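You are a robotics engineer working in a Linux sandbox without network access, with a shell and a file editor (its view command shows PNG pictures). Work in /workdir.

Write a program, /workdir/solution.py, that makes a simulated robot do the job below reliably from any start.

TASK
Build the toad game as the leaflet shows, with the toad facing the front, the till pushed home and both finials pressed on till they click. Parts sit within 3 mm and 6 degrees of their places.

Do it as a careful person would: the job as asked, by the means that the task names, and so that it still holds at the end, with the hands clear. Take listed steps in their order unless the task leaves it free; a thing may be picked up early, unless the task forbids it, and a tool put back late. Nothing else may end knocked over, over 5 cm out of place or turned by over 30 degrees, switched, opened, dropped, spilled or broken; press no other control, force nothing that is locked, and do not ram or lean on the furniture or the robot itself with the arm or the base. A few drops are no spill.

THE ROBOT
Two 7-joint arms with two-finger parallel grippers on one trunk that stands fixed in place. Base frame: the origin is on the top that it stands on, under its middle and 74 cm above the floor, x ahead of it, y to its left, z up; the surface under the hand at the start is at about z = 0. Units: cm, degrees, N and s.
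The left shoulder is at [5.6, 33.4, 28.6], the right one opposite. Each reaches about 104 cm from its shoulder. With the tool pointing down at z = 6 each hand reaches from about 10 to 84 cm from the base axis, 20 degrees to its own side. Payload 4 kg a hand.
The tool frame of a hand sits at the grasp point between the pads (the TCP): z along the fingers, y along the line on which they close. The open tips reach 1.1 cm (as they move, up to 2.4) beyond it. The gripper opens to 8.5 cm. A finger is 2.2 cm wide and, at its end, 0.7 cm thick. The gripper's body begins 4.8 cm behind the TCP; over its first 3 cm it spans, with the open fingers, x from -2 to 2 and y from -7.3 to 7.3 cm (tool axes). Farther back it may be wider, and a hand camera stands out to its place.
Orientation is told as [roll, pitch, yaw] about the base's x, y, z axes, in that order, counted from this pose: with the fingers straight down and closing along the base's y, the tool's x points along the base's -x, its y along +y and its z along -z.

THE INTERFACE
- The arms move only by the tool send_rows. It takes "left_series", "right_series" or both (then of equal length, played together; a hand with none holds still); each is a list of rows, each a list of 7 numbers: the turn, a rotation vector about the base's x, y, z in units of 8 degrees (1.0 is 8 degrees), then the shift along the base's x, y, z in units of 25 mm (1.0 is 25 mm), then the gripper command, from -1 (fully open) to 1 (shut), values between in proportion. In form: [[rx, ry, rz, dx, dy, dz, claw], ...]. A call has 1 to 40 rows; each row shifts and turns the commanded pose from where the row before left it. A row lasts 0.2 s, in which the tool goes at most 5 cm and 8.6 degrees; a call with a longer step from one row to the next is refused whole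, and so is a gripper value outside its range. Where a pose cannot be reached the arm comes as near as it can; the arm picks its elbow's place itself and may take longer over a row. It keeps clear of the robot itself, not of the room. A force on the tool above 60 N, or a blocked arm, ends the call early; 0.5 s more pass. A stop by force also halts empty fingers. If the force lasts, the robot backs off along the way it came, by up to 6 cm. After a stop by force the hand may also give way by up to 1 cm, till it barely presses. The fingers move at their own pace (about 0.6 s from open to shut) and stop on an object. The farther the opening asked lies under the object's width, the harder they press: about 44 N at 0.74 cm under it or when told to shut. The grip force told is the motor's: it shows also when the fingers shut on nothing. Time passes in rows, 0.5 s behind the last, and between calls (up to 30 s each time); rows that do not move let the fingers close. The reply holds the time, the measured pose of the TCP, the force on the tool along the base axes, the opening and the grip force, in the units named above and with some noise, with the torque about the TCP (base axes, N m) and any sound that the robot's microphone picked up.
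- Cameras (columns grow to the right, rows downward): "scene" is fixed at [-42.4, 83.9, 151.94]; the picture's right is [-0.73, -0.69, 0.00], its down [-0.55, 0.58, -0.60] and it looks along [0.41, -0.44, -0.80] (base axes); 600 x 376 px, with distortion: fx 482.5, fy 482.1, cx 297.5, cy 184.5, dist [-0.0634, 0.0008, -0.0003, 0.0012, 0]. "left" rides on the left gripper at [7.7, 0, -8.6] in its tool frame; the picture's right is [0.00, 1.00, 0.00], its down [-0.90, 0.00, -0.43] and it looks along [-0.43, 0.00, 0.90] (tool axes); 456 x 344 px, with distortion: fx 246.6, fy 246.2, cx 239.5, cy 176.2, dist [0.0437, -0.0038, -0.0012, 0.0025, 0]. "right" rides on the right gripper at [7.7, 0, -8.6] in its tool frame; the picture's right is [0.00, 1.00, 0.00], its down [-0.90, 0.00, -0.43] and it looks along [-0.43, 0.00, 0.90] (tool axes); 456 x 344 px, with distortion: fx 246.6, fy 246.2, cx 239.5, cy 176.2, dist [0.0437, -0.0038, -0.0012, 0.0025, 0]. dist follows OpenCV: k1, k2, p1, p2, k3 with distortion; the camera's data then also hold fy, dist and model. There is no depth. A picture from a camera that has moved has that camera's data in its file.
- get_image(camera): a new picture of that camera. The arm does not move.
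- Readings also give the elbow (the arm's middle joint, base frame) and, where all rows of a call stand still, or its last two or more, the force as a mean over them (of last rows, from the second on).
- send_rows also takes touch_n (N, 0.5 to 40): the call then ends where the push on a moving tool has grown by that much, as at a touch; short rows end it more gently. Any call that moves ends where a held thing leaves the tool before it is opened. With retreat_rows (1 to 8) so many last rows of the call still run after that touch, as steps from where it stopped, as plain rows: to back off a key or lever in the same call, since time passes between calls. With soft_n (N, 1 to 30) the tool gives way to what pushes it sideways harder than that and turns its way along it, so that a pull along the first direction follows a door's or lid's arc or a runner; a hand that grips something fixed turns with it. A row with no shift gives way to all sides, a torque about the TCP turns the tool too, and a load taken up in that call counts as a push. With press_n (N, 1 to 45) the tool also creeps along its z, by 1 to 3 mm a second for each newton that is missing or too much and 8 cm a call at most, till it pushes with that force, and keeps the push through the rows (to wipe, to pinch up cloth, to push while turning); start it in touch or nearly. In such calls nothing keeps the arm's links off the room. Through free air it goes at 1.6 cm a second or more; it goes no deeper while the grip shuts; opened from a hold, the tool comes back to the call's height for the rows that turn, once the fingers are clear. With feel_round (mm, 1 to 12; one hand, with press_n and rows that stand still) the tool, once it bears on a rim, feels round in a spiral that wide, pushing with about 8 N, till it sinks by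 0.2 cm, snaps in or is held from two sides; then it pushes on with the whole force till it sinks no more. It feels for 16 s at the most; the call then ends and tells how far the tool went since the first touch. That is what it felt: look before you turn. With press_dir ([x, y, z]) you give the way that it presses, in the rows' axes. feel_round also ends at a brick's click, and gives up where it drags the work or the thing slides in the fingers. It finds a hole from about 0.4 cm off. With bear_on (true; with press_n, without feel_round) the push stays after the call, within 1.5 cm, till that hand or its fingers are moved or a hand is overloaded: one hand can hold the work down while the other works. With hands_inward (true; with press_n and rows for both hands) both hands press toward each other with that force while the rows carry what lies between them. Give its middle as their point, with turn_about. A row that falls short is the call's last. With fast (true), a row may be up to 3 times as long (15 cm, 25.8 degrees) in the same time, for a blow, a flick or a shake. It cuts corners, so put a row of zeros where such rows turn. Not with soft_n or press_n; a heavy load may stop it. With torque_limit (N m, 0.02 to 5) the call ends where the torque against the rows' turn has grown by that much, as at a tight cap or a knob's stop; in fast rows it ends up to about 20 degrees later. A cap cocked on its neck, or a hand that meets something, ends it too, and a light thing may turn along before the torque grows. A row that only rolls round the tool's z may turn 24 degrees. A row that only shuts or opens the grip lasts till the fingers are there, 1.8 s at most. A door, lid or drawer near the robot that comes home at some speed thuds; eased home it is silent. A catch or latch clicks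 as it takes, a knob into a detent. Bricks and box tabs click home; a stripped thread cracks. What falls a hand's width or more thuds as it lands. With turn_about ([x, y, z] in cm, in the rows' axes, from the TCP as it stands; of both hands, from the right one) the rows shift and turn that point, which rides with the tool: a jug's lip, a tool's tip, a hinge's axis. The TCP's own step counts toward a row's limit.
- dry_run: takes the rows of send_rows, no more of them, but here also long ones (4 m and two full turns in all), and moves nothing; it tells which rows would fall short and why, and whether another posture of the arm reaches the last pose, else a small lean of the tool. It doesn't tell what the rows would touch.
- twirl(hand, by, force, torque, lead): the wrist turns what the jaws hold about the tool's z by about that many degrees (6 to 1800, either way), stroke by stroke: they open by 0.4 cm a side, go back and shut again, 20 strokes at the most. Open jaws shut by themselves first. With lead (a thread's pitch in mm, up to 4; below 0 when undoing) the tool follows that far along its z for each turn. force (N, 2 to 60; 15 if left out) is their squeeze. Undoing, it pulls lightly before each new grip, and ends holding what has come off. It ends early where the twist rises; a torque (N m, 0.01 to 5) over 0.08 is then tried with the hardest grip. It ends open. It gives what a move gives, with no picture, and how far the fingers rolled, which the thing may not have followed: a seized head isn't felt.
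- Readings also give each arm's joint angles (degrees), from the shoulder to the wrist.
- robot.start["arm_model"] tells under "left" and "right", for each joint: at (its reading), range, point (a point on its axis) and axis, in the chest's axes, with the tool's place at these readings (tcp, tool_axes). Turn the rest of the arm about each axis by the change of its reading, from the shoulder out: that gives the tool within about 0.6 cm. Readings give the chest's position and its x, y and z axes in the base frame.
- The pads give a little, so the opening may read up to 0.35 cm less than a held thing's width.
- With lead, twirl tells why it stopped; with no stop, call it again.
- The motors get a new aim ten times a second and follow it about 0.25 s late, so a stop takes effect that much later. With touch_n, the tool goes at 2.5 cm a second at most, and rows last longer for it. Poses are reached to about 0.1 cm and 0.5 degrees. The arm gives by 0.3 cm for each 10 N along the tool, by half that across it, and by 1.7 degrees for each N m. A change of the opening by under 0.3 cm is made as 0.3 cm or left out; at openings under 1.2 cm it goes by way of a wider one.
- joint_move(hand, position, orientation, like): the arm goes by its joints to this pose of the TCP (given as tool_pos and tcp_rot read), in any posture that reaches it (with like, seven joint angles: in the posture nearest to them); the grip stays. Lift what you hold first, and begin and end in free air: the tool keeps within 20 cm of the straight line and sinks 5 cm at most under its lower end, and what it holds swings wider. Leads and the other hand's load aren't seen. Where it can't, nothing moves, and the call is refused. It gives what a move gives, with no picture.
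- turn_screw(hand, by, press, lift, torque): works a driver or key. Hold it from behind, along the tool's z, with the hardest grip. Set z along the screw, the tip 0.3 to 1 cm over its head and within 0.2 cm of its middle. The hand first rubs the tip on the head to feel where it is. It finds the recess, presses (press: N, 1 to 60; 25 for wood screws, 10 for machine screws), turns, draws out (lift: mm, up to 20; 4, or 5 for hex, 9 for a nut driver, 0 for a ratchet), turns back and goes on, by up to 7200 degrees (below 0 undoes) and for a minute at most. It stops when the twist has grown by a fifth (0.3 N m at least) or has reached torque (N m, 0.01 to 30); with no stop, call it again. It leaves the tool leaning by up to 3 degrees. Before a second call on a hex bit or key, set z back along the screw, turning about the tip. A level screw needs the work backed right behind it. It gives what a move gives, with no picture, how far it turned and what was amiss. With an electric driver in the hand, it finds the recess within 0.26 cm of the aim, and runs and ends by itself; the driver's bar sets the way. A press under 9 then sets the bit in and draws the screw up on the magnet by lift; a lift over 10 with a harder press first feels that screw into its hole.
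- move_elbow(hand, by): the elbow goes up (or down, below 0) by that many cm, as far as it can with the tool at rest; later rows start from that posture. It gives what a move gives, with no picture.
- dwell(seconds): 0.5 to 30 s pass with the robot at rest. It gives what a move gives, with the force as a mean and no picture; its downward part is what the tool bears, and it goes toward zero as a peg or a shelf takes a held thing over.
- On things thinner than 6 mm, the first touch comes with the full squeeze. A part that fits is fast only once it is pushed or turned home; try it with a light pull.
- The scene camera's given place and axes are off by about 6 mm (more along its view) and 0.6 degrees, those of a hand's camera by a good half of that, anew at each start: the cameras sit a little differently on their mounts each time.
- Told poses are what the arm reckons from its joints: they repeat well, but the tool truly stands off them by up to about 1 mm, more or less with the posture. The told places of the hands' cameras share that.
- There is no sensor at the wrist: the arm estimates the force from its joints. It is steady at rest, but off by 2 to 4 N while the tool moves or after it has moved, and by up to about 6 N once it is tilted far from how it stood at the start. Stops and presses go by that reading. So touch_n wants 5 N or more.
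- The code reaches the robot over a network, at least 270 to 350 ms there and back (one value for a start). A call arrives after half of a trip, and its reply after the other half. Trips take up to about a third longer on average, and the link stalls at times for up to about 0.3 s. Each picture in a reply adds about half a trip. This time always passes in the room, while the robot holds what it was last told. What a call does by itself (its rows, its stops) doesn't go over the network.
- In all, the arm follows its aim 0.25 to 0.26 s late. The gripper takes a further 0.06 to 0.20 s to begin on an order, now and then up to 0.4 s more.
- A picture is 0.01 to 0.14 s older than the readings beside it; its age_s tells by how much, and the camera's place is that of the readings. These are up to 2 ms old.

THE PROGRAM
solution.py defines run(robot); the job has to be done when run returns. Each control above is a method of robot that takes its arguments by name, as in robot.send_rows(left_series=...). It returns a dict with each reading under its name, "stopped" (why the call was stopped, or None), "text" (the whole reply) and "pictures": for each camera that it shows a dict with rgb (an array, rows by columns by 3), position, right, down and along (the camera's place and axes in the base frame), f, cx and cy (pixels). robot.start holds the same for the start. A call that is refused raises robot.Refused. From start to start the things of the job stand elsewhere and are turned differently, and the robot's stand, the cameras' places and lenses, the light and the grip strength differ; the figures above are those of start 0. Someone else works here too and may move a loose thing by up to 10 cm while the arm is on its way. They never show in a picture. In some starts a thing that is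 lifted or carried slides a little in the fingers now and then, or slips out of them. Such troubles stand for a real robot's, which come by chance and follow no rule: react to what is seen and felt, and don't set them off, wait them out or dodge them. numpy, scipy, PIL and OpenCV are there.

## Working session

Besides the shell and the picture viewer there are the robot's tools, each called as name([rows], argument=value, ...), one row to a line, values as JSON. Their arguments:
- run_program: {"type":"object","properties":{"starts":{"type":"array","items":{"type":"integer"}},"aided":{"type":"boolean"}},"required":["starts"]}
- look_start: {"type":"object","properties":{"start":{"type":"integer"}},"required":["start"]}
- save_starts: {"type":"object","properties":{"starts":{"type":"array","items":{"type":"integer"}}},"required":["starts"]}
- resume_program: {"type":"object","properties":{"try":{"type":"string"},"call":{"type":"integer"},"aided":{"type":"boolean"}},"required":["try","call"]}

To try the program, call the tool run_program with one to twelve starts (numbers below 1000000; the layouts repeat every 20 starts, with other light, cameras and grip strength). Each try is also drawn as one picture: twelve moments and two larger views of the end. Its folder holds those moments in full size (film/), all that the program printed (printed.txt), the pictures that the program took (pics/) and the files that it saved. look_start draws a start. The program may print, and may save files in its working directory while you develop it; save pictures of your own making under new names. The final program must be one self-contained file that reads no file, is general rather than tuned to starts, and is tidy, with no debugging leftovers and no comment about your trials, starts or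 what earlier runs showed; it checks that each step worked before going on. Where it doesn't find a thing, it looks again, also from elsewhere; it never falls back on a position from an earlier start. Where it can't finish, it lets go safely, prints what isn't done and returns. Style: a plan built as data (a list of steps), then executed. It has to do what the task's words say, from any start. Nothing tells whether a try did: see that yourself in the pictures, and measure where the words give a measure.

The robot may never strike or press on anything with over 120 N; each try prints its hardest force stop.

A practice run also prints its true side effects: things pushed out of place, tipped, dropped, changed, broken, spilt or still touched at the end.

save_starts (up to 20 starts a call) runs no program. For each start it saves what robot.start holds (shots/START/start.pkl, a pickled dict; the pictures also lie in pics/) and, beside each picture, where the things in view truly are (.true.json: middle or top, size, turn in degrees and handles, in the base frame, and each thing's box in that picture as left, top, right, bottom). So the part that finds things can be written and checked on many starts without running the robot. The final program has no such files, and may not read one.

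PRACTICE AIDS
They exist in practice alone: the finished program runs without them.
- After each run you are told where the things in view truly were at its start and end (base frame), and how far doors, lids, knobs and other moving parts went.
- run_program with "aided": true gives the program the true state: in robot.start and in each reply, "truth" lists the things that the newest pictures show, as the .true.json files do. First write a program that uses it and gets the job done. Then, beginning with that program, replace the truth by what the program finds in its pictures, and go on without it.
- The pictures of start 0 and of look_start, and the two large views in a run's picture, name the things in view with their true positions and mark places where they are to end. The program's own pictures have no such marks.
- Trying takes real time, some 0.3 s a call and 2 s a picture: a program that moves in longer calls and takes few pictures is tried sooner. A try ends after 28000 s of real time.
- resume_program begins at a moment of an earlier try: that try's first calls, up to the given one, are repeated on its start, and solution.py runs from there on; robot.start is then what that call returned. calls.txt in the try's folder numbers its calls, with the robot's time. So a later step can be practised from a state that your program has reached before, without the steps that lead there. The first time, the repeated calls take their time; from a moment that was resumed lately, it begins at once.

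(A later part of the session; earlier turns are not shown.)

```bash
cd /workdir && ls -la . src && wc -l src/*.py && cat build.py ed.py
```

```text
.:
total 404
drwxr-xr-x  9 agent agent  4096 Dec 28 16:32 .
drwxr-xr-x 22 root  root   4096 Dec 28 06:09 ..
-rw-r--r--  1 agent agent   385 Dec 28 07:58 build.py
-rw-r--r--  1 agent agent  5052 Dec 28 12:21 dev.py
-rw-r--r--  1 agent agent   313 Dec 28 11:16 ed.py
-rw-r--r--  1 agent agent  3675 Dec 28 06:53 ex1.py
-rw-r--r--  1 agent agent  2268 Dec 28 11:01 exp_small.py
-rw-r--r--  1 agent agent  2844 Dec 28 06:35 geo.py
-rwxr-xr-x  1 agent agent   145 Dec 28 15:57 lg.sh
-rw-r--r--  1 agent agent  1459 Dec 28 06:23 lib0.py
-rw-r--r--  1 agent agent  2189 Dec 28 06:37 lib1.py
-rw-r--r--  1 agent agent  4344 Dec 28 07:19 lib2.py
-rw-r--r--  1 agent agent  3345 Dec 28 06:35 m1.py
-rw-r--r--  1 agent agent   359 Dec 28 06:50 m2.py
-rw-r--r--  1 agent agent  2485 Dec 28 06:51 m3.py
-rw-r--r--  1 agent agent  1042 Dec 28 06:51 m4.py
-rw-r--r--  1 agent agent  6766 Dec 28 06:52 m5.py
-rw-r--r--  1 agent agent   781 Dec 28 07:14 m6.py
-rw-r--r--  1 agent agent   637 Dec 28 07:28 m7.py
-rw-r--r--  1 agent agent  2534 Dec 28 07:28 m8.py
-rw-r--r--  1 agent agent  1164 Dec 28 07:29 m9.py
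-rw-r--r--  1 agent agent   227 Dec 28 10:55 mk.py
drwxr-xr-x  2 agent agent  4096 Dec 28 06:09 pics
drwxr-xr-x 39 agent agent  4096 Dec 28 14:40 runs
drwxr-xr-x 22 agent agent  4096 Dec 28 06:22 shots
-rw-r--r--  1 agent agent 96557 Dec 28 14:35 solution.py
drwxr-xr-x  2 agent agent  4096 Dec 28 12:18 src
drwxr-xr-x  2 agent agent  4096 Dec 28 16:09 src_014
drwxr-xr-x  3 agent agent  4096 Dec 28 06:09 start0
-rw-r--r--  1 agent agent  1404 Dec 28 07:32 t1.py
-rw-r--r--  1 agent agent  1249 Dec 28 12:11 t10.py
-rw-r--r--  1 agent agent   292 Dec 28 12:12 t11.py
-rw-r--r--  1 agent agent   318 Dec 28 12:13 t12.py
-rw-r--r--  1 agent agent  1502 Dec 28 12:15 t13.py
-rw-r--r--  1 agent agent  2527 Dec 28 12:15 t14.py
-rw-r--r--  1 agent agent  1735 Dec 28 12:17 t15.py
-rw-r--r--  1 agent agent  1650 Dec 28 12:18 t16.py
-rw-r--r--  1 agent agent  1017 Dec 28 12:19 t17.py
-rw-r--r--  1 agent agent  1168 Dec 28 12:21 t18.py
-rw-r--r--  1 agent agent  1334 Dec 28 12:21 t19.py
-rw-r--r--  1 agent agent  1306 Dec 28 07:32 t2.py
-rw-r--r--  1 agent agent  1378 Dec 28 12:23 t20.py
-rw-r--r--  1 agent agent  1231 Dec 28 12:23 t21.py
-rw-r--r--  1 agent agent   285 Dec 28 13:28 t22.py
-rw-r--r--  1 agent agent   335 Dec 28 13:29 t23.py
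-rw-r--r--  1 agent agent   574 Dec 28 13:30 t24.py
-rw-r--r--  1 agent agent  1405 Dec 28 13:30 t25.py
-rw-r--r--  1 agent agent   454 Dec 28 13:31 t26.py
-rw-r--r--  1 agent agent   755 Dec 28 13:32 t27.py
-rw-r--r--  1 agent agent  2146 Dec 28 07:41 t3.py
-rw-r--r--  1 agent agent   225 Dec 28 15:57 t30.py
-rw-r--r--  1 agent agent   904 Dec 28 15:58 t31.py
-rw-r--r--  1 agent agent   931 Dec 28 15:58 t32.py
-rw-r--r--  1 agent agent  2387 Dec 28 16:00 t33.py
-rw-r--r--  1 agent agent  1198 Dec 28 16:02 t34.py
-rw-r--r--  1 agent agent   604 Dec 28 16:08 t35.py
-rw-r--r--  1 agent agent  2087 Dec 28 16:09 t36.py
-rw-r--r--  1 agent agent  2148 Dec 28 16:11 t37.py
-rw-r--r--  1 agent agent   818 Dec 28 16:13 t38.py
-rw-r--r--  1 agent agent   721 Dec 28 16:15 t39.py
-rw-r--r--  1 agent agent  1049 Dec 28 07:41 t4.py
-rw-r--r--  1 agent agent  3239 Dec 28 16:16 t40.py
-rw-r--r--  1 agent agent  2905 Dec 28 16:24 t41.py
-rw-r--r--  1 agent agent  1415 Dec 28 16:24 t42.py
-rw-r--r--  1 agent agent  2121 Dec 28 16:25 t43.py
-rw-r--r--  1 agent agent   730 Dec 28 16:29 t44.py
-rw-r--r--  1 agent agent  1241 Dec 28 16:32 t45.py
-rw-r--r--  1 agent agent  1812 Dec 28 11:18 t5.py
-rw-r--r--  1 agent agent  1025 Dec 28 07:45 t6.py
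-rw-r--r--  1 agent agent   139 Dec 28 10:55 t7.py
-rw-r--r--  1 agent agent   497 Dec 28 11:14 t8.py
-rw-r--r--  1 agent agent  1465 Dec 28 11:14 t9.py
-rw-r--r--  1 agent agent   656 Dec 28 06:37 t_kin.py
drwxr-xr-x  3 agent agent  4096 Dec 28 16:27 tmp
-rw-r--r--  1 agent agent   626 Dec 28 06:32 viz.py

src:
total 128
drwxr-xr-x 2 agent agent  4096 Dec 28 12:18 .
drwxr-xr-x 9 agent agent  4096 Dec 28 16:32 ..
-rw-r--r-- 1 agent agent  2325 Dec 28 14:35 a_base.py
-rw-r--r-- 1 agent agent  7162 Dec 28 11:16 b_shape.py
-rw-r--r-- 1 agent agent  9370 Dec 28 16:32 c2_parts.py
-rw-r--r-- 1 agent agent  3275 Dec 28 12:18 c_models.py
-rw-r--r-- 1 agent agent 19319 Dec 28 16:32 d_view.py
-rw-r--r-- 1 agent agent 10136 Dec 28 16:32 e_scene.py
-rw-r--r-- 1 agent agent  3607 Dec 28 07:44 k_kin.py
-rw-r--r-- 1 agent agent  7981 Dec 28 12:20 l_arm.py
-rw-r--r-- 1 agent agent  7366 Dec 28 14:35 m_plan.py
-rw-r--r-- 1 agent agent  8543 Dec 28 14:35 n_job.py
-rw-r--r-- 1 agent agent 16501 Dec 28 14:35 o_build.py
-rw-r--r-- 1 agent agent  6741 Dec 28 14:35 z_dev.py
    86 src/a_base.py
   146 src/b_shape.py
   148 src/c2_parts.py
    65 src/c_models.py
   356 src/d_view.py
   194 src/e_scene.py
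    72 src/k_kin.py
   163 src/l_arm.py
   131 src/m_plan.py
   174 src/n_job.py
   356 src/o_build.py
   106 src/z_dev.py
  1997 total
import sys,glob,os
files=sorted(glob.glob('/workdir/src/*.py'))
if 'final' in sys.argv: files=[f for f in files if 'z_dev' not in f]
files.sort(key=lambda f:os.path.basename(f).replace('c2_','c_z'))
text='\n\n\n'.join(open(f).read().strip('\n') for f in files)+'\n'
compile(text,'solution.py','exec'); open('/workdir/solution.py','w').write(text); print(len(text.split('\n')),'lines')
def edit(p,*pairs):
    p='/workdir/src/'+p+'.py'; s=open(p).read()
    for a,b in pairs:
        if isinstance(a,tuple):
            i=s.index(a[0]); j=s.index(a[1],i) if a[1] else len(s); s=s[:i]+b+s[j:]
        else:
            assert s.count(a)==1,(p,a,s.count(a)); s=s.replace(a,b)
    open(p,'w').write(s)
```

```bash
cd /workdir && cat src/a_base.py src/b_shape.py src/c_models.py src/c2_parts.py
```

```text
"""Builds the toad game (sapo) with a two-armed robot.

Lengths are in cm, angles in degrees, forces in N; poses are 4 x 4 matrices.
"""
import itertools
from collections import Counter, namedtuple
from contextlib import suppress
from dataclasses import dataclass, replace
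from functools import cached_property, lru_cache, partial

import cv2
import numpy as np
from scipy.spatial import ConvexHull
from scipy.spatial.transform import Rotation

# ---------------------------------------------------------------------------
# Poses
# ---------------------------------------------------------------------------

X, Y, Z = np.eye(3)
DOWN = np.diag([-1.0, 1.0, -1.0, 1.0])      # the tool with its fingers straight down
inv = np.linalg.inv


def length(v):
    return np.linalg.norm(v, axis=-1)


def unit(v):
    v = np.asarray(v, float)
    return v / np.maximum(length(v), 1e-12)[..., None]


def shift(*offset):
    pose = np.eye(4)
    pose[:3, 3] = np.ravel(offset)
    return pose


def turn(axis, angle=1.0):
    pose = np.eye(4)
    pose[:3, :3] = cv2.Rodrigues(np.radians(np.asarray(axis, float) * angle))[0]
    return pose


def about(point, motion):
    """The motion, carried out about a point instead of the origin."""
    return shift(point) @ motion @ shift(-np.asarray(point))


def apply(pose, points):
    return np.asarray(points, float) @ pose[:3, :3].T + pose[:3, 3]


def rotvec(pose):
    return Rotation.from_matrix(pose[:3, :3]).as_rotvec(degrees=True)


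def apart(a, b):
    """Distance and angle between two poses."""
    return length(a[:3, 3] - b[:3, 3]), length(rotvec(inv(a) @ b))


def blend(a, b, share):
    pose = turn(rotvec(b @ inv(a)), share) @ a
    pose[:3, 3] = a[:3, 3] + share * (b[:3, 3] - a[:3, 3])
    return pose


def align(a, b):
    """The least turn that takes direction a to direction b."""
    axis = np.cross(unit(a), unit(b))
    if length(axis) < 1e-8:
        return np.eye(4) if np.dot(a, b) > 0 else turn(unit(np.cross(a, [0.3, 0.5, 0.8])), 180)
    return turn(unit(axis), np.degrees(np.arctan2(length(axis), unit(a) @ unit(b))))


def heading(direction):
    return np.degrees(np.arctan2(direction[1], direction[0]))


def slope(direction):
    """Angle between a direction and the vertical."""
    return np.degrees(np.arccos(np.clip(unit(direction)[2], -1, 1)))


# ---------------------------------------------------------------------------
# Shapes
# ---------------------------------------------------------------------------

def box(xs, ys, zs):
    return np.array(list(itertools.product(xs, ys, zs)), float)


def slab(profile, half):
    """A profile of (x, z) points, drawn out along y."""
    return np.array([(x, y, z) for x, z in profile for y in (-half, half)])


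def lathe(profile, sides=16):
    """A profile of (radius, z) points, swept round z."""
    angles = np.linspace(0, 2 * np.pi, sides, endpoint=False)
    grow = 1 + (1 - np.cos(np.pi / sides)) * 2 / 3
    return np.array([(r * grow * np.cos(a), r * grow * np.sin(a), z) for r, z in profile for a in angles])


def ball(middle, radii, sides=14):
    angles = np.linspace(0, np.pi, sides // 2, endpoint=False) + np.pi / sides
    grow = 1 + (1 - np.cos(np.pi / sides)) * 2 / 3
    return lathe(grow * np.c_[np.sin(angles), np.cos(angles)], sides) * radii + middle


def rod(start, end, radius, sides=10):
    axis = np.subtract(end, start)
    return apply(shift(start) @ align(Z, axis), lathe([(radius, 0), (radius, length(axis))], sides))


def both_sides(*solids):
    return [solid * (side, 1, 1) for solid in solids for side in (-1, 1)]


Body = namedtuple("Body", "shape pose")
Patch = namedtuple("Patch", "colour points normal")
Edges = namedtuple("Edges", "points tangents first second colours")


def mark(colour, outline):
    """A flat patch on a face, its outline counter-clockwise as seen from outside."""
    outline = np.array(outline, float)
    return Patch(colour, outline, unit(np.cross(outline[1] - outline[0], outline[2] - outline[1])))


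class Shape:
    """A rigid thing: convex solids, listed by colour, and marks on them. Dark marks are holes."""

    def __init__(self, spacing, marks=(), **solids):
        self.spacing, self.marks = spacing, list(marks)
        self.hulls = [ConvexHull(solid) for group in solids.values() for solid in group]
        self.colours = np.array([colour for colour, group in solids.items() for _ in group])
        self.solids = [Patch(colour, hull.points[hull.vertices], None) for colour, hull in zip(self.colours, self.hulls)]
        planes = [np.unique(hull.equations.round(5), axis=0) for hull in self.hulls]
        self.planes = np.vstack(planes)
        self.starts = np.cumsum([0] + [len(p) for p in planes[:-1]])
        self.corners = np.vstack([solid.points for solid in self.solids])
        self.low, self.high = self.corners.min(0), self.corners.max(0)
        self.middle = (self.low + self.high) / 2
        self.radius = length(self.corners - self.middle).max()

    def distance(self, points):
        """A lower bound of each point's distance, below zero inside."""
        heights = points @ self.planes[:, :3].T + self.planes[:, 3]
        return np.maximum.reduceat(heights, self.starts, axis=1).min(1)

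    def entry(self, eye, targets):
        """At which share of the way from the eye to each target the ray enters, and the colour that it meets."""
        shares = np.full((len(targets), len(self.solids)), np.inf)
        near = length(np.cross(unit(targets - eye), self.middle - eye)) < self.radius
        if near.any():
            rates = ((targets[near] - eye) @ self.planes[:, :3].T + 1e-12).astype(np.float32)
            cuts = -(self.planes[:, :3] @ eye + self.planes[:, 3]).astype(np.float32) / rates
            enter = np.maximum.reduceat(np.where(rates < 0, cuts, -np.inf), self.starts, axis=1)
            leave = np.minimum.reduceat(np.where(rates > 0, cuts, np.inf), self.starts, axis=1)
            shares[near] = np.where((enter < leave) & (enter > 0), enter, np.inf)
        return shares.min(1), self.colours[shares.argmin(1)]

    def along(self, start, end, first, second, colour):
        count = max(1, round(length(end - start) / self.spacing), min(4, round(length(end - start) / 0.2)))
        return [(start + share * (end - start), unit(end - start), first, second, colour)
                for share in (np.arange(count) + 0.5) / count]

    @cached_property
    def edges(self):
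        """Points along the open edges, each with its two faces' normals."""
        rims, rows = [], []
        for hole in self.marks:
            if hole.colour == "dark":
                for start, end in zip(hole.points, np.roll(hole.points, -1, 0)):
                    rims += self.along(start, end, hole.normal, np.cross(hole.normal, unit(end - start)), "rim")
        for hull, solid in zip(self.hulls, self.solids):
            normals = hull.equations[:, :3]
            for face, neighbours in enumerate(hull.neighbors):
                for corner, other in enumerate(neighbours):
                    if other > face and normals[face] @ normals[other] < 0.99999:
                        start, end = hull.points[np.delete(hull.simplices[face], corner)]
                        rows += self.along(start, end, normals[face], normals[other], solid.colour)
        edges = Edges(*map(np.array, zip(*rims, *rows)))
        ways = edges.first + edges.second, edges.first - edges.second, edges.second - edges.first
        keep = np.all([self.distance(edges.points + 0.02 * unit(way)) > -0.001 for way in ways], axis=0)
        keep[:len(rims)] = True
        return Edges(*(column[keep] for column in edges))

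    @cached_property
    def skin(self):
        """Points spread over the surface."""
        points = [self.corners]
        for hull in self.hulls:
            for triangle in hull.points[hull.simplices]:
                steps = int(np.ceil(length(triangle - np.roll(triangle, 1, 0)).max() / self.spacing))
                i, j = np.triu_indices(steps + 1)
                points.append(np.c_[i, j - i, steps - j] @ triangle / steps)
        points = np.vstack(points)
        points = points[np.unique(np.round(points / self.spacing), axis=0, return_index=True)[1]]
        return points[self.distance(points) > -0.05]


def clearance(movers, obstacles, enough):
    """How far some bodies stay from others; it isn't worked out beyond what is enough."""
    least = enough
    for shape, pose in movers:
        middle = apply(pose, shape.middle)
        for other, place in obstacles:
            if length(apply(place, other.middle) - middle) < shape.radius + other.radius + enough:
                points = apply(inv(place) @ pose, shape.skin)
                points = points[np.all((points > other.low - enough) & (points < other.high + enough), axis=1)]
                least = min(least, other.distance(points).min()) if len(points) else least
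    return least


def lowest(shape, pose):
    return apply(pose, shape.corners)[:, 2].min()


def patches(bodies):
    """The bodies' solids and marks in their places, in the order in which they cover each other from above."""
    placed = []
    for shape, pose in bodies:
        solids = [solid._replace(points=apply(pose, solid.points)) for solid in shape.solids]
        placed += sorted(solids, key=lambda solid: solid.points[:, 2].max())
        placed += [Patch(colour, apply(pose, points), pose[:3, :3] @ normal) for colour, points, normal in shape.marks]
    return placed


# ---------------------------------------------------------------------------
# The kit. Each thing's x runs to the right and its y to the back of the game.
# ---------------------------------------------------------------------------

DECK, POST_TOP = 7.0, 15.0
HOLES = [(x, y) for x in (-6, 6) for y in (4.6, 0.2, -4.2)] + [(0, -4.6)]
HOLE_RADIUS = 1.1
RECESSES = [(0, 2.6, 1.88, 1.88)] + [(x, -4.2, 0.38, 0.78) for x in (-7.8, -4.2, 4.2, 7.8)]


def cabinet_shape():
    circle = lathe([(HOLE_RADIUS, DECK)], 20)
    square = np.array([(-1, -1, 0), (1, -1, 0), (1, 1, 0), (-1, 1, 0)])
    holes = ([mark("dark", circle + (x, y, 0)) for x, y in HOLES]
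             + [mark("dark", square * (w, d, 0) + (x, y, DECK)) for x, y, w, d in RECESSES])
    low, tall = (DECK, 10.0), (DECK, POST_TOP)
    posts = both_sides(
        box((8.8, 11), (-9, -7.48), low), box((8.8, 9.42), (-7.48, -6.8), low),
        box((10.38, 11), (-7.48, -6.8), low), box((9.48, 11), (7.48, 9), tall),
        box((8.8, 9.48), (8.38, 9), tall), box((8.8, 9.42), (6.8, 7.42), tall),
        box((10.38, 11), (6.8, 7.48), tall))
    fittings = both_sides(box((1.8, 2.2), (-5.4, -3.8), (DECK, 8.6)), box((1.8, 2.2), (-5.4, -4.95), (8.6, 9.6)),
                          box((1.8, 2.2), (-4.25, -3.8), (8.6, 9.6)), rod((9.9, 7.9, POST_TOP), (9.9, 7.9, 15.8), 0.3))
    return Shape(0.4, holes, cream=[box((-11, 11), (-9, 9), (6.2, DECK))], brass=fittings,
                 green=posts + [box((-11, 11), (-9, 9), (0, 6.2))])


CABINET = cabinet_shape()


def fingertip(gap):
    """How far the fingertips reach beyond the grasp point at this opening."""
    return np.sqrt(5.75 ** 2 - (gap / 2 - 0.57) ** 2) - 3.3


@lru_cache(None)
def gripper_shapes(gap):
    """The fingers and the rest of the hand, in the tool frame."""
    inner, tip = gap / 2, fingertip(gap)

    def link(start, end, width):
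        ring = lathe([(0.65, 0)], 8)[:, :2]
        return apply(turn(Z, 90), slab(np.vstack([ring + start, ring + end]), width))

    knuckle, heel = (inner + 0.75, tip - 4.4), (inner + 2.35, tip - 4.9)
    crank = (np.interp(gap, (0, 2.5, 8.5), (5.3, 5.75, 6.25)), np.interp(gap, (0, 2.5, 8.5), (-6.0, -6.7, -8.4)))
    finger = [box((-1.1, 1.1), (inner, inner + 0.7), (tip - 3.75, tip)),
              box((-0.8, 0.8), (inner + 0.6, inner + 1.3), (tip - 4.4, tip - 0.7))]
    links = [link(knuckle, (1.32, -7.6), 1.95), link(knuckle, heel, 1.4), link(heel, crank, 1.4),
             link(crank, (3.1, -8.3), 1.0)]
    rest = [apply(turn(Z, 90), slab([(-2, -4.7), (2, -4.7), (4.1, -8), (-4.1, -8), (3.7, -10), (-3.7, -10)], 1.6)),
            lathe([(3.8, -9.8), (3.8, -22)], 12), lathe([(4.7, -22), (4.7, -35)], 12),
            box((-5.6, -3.3), (-1.8, 1.8), (-11.7, -8.1)), box((3.5, 8.1), (-4.8, 4.8), (-16.5, -13.6)),
            slab([(6.4, -9.0), (8.8, -8.0), (9.8, -10.3), (7.4, -11.3), (3.5, -12.3), (3.5, -11.3)], 1.8)]

    def pair(solids):
        return [solid * (1, side, 1) for solid in solids for side in (-1, 1)]

    return Shape(0.35, black=pair(finger)), Shape(0.9, black=pair(links) + rest)


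# The light flanks of the open fingers' pads, which face the hand's camera.
PADS = Shape(0.2, pad=[box((1.099, 1.1), (4.468 * side, 4.962 * side), (-2.575, 0.84)) for side in (-1, 1)])


def toad_shape():
    head = apply(shift(0, -0.7, 4.6) @ turn(X, -25), ball((0, 0, 0), (1.3, 1.3, 0.5)))
    return Shape(0.2, brass=[box((-1.8, 1.8), (-1.8, 1.8), (0, 1.4)), ball((0, 0.55, 2.7), (1.5, 1.5, 1.25)),
                             ball((0, -0.95, 3.35), (1.4, 1.35, 0.33)), head,
                             *both_sides(ball((0.82, -0.1, 5.05), 0.32), ball((1.35, 0.8, 2), (0.45, 1, 0.58)),
                                         rod((1.3, -1.3, 1.4), (1.1, -0.8, 3), 0.28, 6))],
                 grey=[ball((0, -0.6, 3.9), (1.1, 1.1, 0.5))])


def mill_shape():
    blade = box((-1.68, 1.68), (-1.45, 1.45), (-0.1, 0.1))
    return Shape(0.2, brass=[rod((-2.7, 0, 0), (2.7, 0, 0), 0.23), apply(turn(X, 45), blade),
                             apply(turn(X, -45), blade)])


def bridge_shape():
    spokes = [np.array([np.cos(a), np.sin(a)]) for a in np.radians(np.arange(0, 181, 30))]
    arch = [slab([radius * spoke + (0, 1.7) for spoke in pair for radius in (1.5, 2.1)], 0.7)
            for pair in zip(spokes, spokes[1:])]
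    return Shape(0.2, brass=both_sides(box((1.5, 2.1), (-0.7, 0.7), (0, 1.7))) + arch)


def finial_shape():
    return Shape(0.2, brass=[lathe([(1.2, 0), (1.2, 1.1)], 24), lathe([(0.55, 1.1), (0.55, 1.8)], 12),
                             ball((0, 0, 2.35), 0.9, 20)])


def till_shape():
    frame = [box((-5, 5), (0, 6), (0, 0.3)), box((-5, 5), (5.6, 6), (0.3, 2.3)), box((-5, 5), (0, 0.4), (0.3, 2.3)),
             *both_sides(box((4.6, 5), (0.4, 5.6), (0.3, 2.3)), box((1.5, 1.85), (0.4, 5.6), (0.3, 2.3)))]
    plate = [box((-5.6, 5.6), (-0.6, 0), zs) for zs in ((0, 2.29), (2.29, 3))]
    front = mark("red", [(-5.6, -0.6, 0), (5.6, -0.6, 0), (5.6, -0.6, 3), (-5.6, -0.6, 3)])
    return Shape(0.3, [front], wood=frame, red=plate, brass=[box((-0.8, 0.8), (-2.6, -0.6), (0.9, 2.1))])


def back_wall_shape():
    top = [(x, 8.3 - 0.65 * (x / 9.4) ** 2) for x in np.linspace(-9.4, 9.4, 9)]
    return Shape(0.4, red=[slab(top + [(9.4, 0), (-9.4, 0)], 0.4)])


def side_wall_shape():
    return Shape(0.4, red=[slab([(-7.4, 0), (7.4, 0), (7.4, 7.6), (5, 7.6), (-7.4, 2.85)], 0.4)])


TOAD, MILL, BRIDGE, FINIAL, TILL = toad_shape(), mill_shape(), bridge_shape(), finial_shape(), till_shape()
BACK_WALL, SIDE_WALL = back_wall_shape(), side_wall_shape()
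BOARD = Shape(0.6, tray=[box((-10, 10), (-11.5, 11.5), (0, 0.8)), box((-10, 10), (11, 11.5), (0.8, 2))])
RACK = Shape(0.6, tray=[box((-11, 11), (-8.5, 8.5), (0, 0.8))]
             + both_sides(*[box((3.2, 5.8), (y + 0.45 * s, y + 0.9 * s), (0.8, 2.2)) for y in (-5.5, 0, 5.5) for s in (-1, 1)]))
LEAFLET = Shape(1.5, paper=[apply(turn(Z, 90), slab([(-9.65, 0), (9.65, 26.5), (9.65, 0)], 21))])
STAND = Shape(1.5, black=[lathe([(4.5, 0), (4.5, 8)]), box((-9, 5), (-2.6, 2.6), (6, 9)), rod((0, 0, 8), (-5, 0, 60), 2.5),
                          *[lathe([(5.6, 0), (5.6, 35)]) + (6, y, 0) for y in (-33, 33)]])


def resting(shape, rotation):
    """The pose in which a shape, so turned, stands on z = 0 with its middle over the origin."""
    middle = apply(rotation, shape.middle)
    return shift(-middle[0], -middle[1], -apply(rotation, shape.corners)[:, 2].min()) @ rotation


# A rough grip serves to set a part down or to hand it over, never to bring it into its seat.
Grip = namedtuple("Grip", "tool width effort rough")


def grips(pinch, across, width, bite, leans=(0,), rolls=(0, 180), effort=0.0, rough=False):
    """Tool poses in a part's frame. The pads close on the pinch point; their tips pass it by the bite."""
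    tools = [shift(pinch) @ turn(across, lean) @ align(Y, across) @ DOWN @ turn(Z, roll)
             for lean in leans for roll in rolls]
    return [Grip(tool @ shift(0, 0, bite - fingertip(width)), width, effort, rough) for tool in tools]


def rough_grips(pinch, across, width, bite, leans, effort=1.0):
    return grips(pinch, across, width, bite, leans, effort=effort, rough=True)


def wall_grips(shape, x, z):
    """Grips by the faces: so far off the middle that the hand's camera sees the nearer end, and rough ones all round."""
    found = grips((x, 0, z), Y, 0.8, 1.2, rolls=[180]) + grips((x, 0, z + 0.8), Y, 0.8, 1.2, rolls=[180], effort=1)
    for lean in range(0, 360, 45):
        outside = shape.middle + 20 * turn(Y, lean)[:3, 2]
        depth = 20 * shape.entry(outside, shape.middle[None])[0][0] + 1.2
        found += rough_grips(outside - depth * turn(Y, lean)[:3, 2], Y, 0.8, 0.8, [lean], 2)
    return found


SAME, HALF_TURN = np.eye(4), turn(Z, 180)
STEEP = [lean for lean in range(-165, 181, 15) if abs(lean) > 15]


@dataclass(eq=False)
class Kind:
    name: str
    shape: Shape
    colours: list                       # the colours by which it is found
    rests: tuple = ((SAME, 360),)       # the ways it can lie, upright first, each with its range of headings
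    grips: tuple = ()
    twins: tuple = (SAME,)              # the turns that leave it the same
    count: int = 1
    steady: float = 0                   # the tilt from which it rocks back upright


FURNISHING = {kind.name: kind for kind in [
    Kind("cabinet", CABINET, ["cream", "dark", "green"]), Kind("board", BOARD, ["tray"], [(SAME, 180)]),
    Kind("rack", RACK, ["tray"], [(SAME, 180)]), Kind("leaflet", LEAFLET, ["paper"])]}
KINDS = {kind.name: kind for kind in [
    Kind("toad", TOAD, ["brass"], steady=10,
         rests=[(turn(*tilt), 360) for tilt in ((X, 0), (X, -86), (X, 80), (Y, 90), (Y, -90))],
         grips=grips((0, 0, 1.4), X, 3.6, 0.62, (0, -15, 15)) + rough_grips((0, 0, 1.4), X, 3.6, 0.4, STEEP)
         + rough_grips((1.2, 0, 1.3), Y, 3.6, 0.45, (45, 90, 135)) + rough_grips((-1.2, 0, 1.3), Y, 3.6, 0.45, (-45, -90, -135))),
    Kind("mill", MILL, ["brass"], [(SAME, 180)], twins=[turn(X, angle) @ half for angle in range(0, 360, 90) for half in (SAME, HALF_TURN)],
         grips=grips((0, 0, 0), X, 5.4, 0.85) + grips((0, 0, 0), X, 5.4, 0.6, (0, -15, 15), effort=0.5)
         + grips((0, 0, 0), Y, 2.2, 0.3, effort=2) + rough_grips((0, 0, 0), X, 5.4, 0.4, (30, 45, 60))
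         + rough_grips((0.6, 0, 0.4), Y, 2.2, 0.3, (45, 90))),
    Kind("bridge", BRIDGE, ["brass"], [(SAME, 180), (turn(X, 90), 360)], twins=[SAME, HALF_TURN], count=2,
         grips=grips((0, 0, 3.4), Y, 1.4, 1.2, (0, -15, 15)) + grips((0, 0, 3.4), Y, 1.4, 0.3, effort=1.5)
         + grips((0, 0, 1.3), X, 4.2, 0.4, (0, -15, 15), effort=2) + rough_grips((0, 0.45, 1.1), X, 4.2, 0.25, (-38, -45, -52, -135))
         + rough_grips((0, 0, 1.1), X, 4.2, 0.5, (-90, 180)) + rough_grips((1.8, 0, 1.9), Y, 1.4, 0.6, (45, 90, 135))
         + rough_grips((0, 0, 1.9), Z, 3.8, 0.5, [180], 2)),
    Kind("back wall", BACK_WALL, ["red"], [(SAME, 180), (turn(X, 90), 360)], twins=[SAME, HALF_TURN],
         grips=wall_grips(BACK_WALL, 3.8, 4) + rough_grips((8.3, 0, 3.96), Z, 7.92, 0.3, (0, 180))),
    Kind("side wall", SIDE_WALL, ["red"], [(SAME, 360), (turn(X, 90), 360), (turn(X, -90), 360)], count=2,
         grips=wall_grips(SIDE_WALL, 1.6, 4) + rough_grips((-6.3, 0, 1.84), Z, 3.68, 0.3, (0, 180))
         + rough_grips((6.2, 0, 3.8), Z, 7.6, 0.3, (0, 180))),
    Kind("finial", FINIAL, ["brass"], [(SAME, 1), (turn(X, 101), 360)], count=2, steady=20,
         twins=[turn(Z, angle) for angle in range(0, 360, 30)],
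         grips=grips((0, 0, 0.65), X, 2.4, 0.45) + rough_grips((0, 0, 0.8), X, 2.4, 0.4, (-58, -65))
         + rough_grips((0, 0, 0.8), X, 2.4, 0.4, (-30, -73, -100, -140), 3) + rough_grips((0, 0, 1.63), Z, 3.25, 0.3, [180], 3)),
    Kind("till", TILL, ["red", "brass"], [(SAME, 360), (turn(X, -90), 360), (turn(X, 173.5), 360)],
         grips=grips((0, -2.3, 1.5), X, 1.6, 0.65, (0, -8, 12), [0]) + rough_grips((0, 3, 2), X, 3.7, 0.5, range(-30, 31, 15))
         + rough_grips((0, -1.9, 1.5), X, 1.6, 0.4, (0, 45, 90, 135, 180), 2) + rough_grips((0, -1.9, 1.5), Z, 1.2, 0.4, (-45, 0, 45), 2)
         + rough_grips((3.4, 2.7, 1.3), Y, 6.6, 0.3, (0, 45, 90, 180), 3) + rough_grips((-3.4, 2.7, 1.3), Y, 6.6, 0.3, (0, -45, -90, 180), 3))]}

# seat:   the part's place in the cabinet's frame
# gates:  where, counted from the seat, it enters a socket, a groove or an opening
# beside: a shift that sets a small part on the rim instead, to feel how deep it lies in the fingers
Step = namedtuple("Step", "name kind seat action gates beside", defaults=[None])
SOCKET, SIDE_GROOVES = [(0, 0, 0.6)], [(0, -0.25, 8), (0, 0, 3)]
PLAN = [
    Step("toad", KINDS["toad"], shift(0, 2.6, 6.4), "set in", SOCKET, (0.6, 0.6, 0)),
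    Step("mill", KINDS["mill"], shift(0, -4.6, 8.8), "set in", [(0, 0, 1.03)], (0, 0.58, 0)),
    Step("left bridge", KINDS["bridge"], shift(-6, -4.2, 6.4), "set in", SOCKET, (0, 0.6, 0)),
    Step("right bridge", KINDS["bridge"], shift(6, -4.2, 6.4), "set in", SOCKET, (0, 0.6, 0)),
    Step("back wall", KINDS["back wall"], shift(0, 7.9, DECK), "slide down", [(0, 0, 8)]),
    Step("left side wall", KINDS["side wall"], shift(-9.9, 0, DECK) @ turn(Z, 90), "slide down", SIDE_GROOVES),
    Step("right side wall", KINDS["side wall"], shift(9.9, 0, DECK) @ turn(Z, 90), "slide down", SIDE_GROOVES),
    Step("left finial", KINDS["finial"], shift(-9.9, 7.9, POST_TOP), "press on", [(0, 0, 0.8)], (0, 0.6, 0)),
    Step("right finial", KINDS["finial"], shift(9.9, 7.9, POST_TOP), "press on", [(0, 0, 0.8)], (0, 0.6, 0)),
    Step("till", KINDS["till"], shift(0, -9, 1.5), "push home", [(0, -6, 0.2)])]
```

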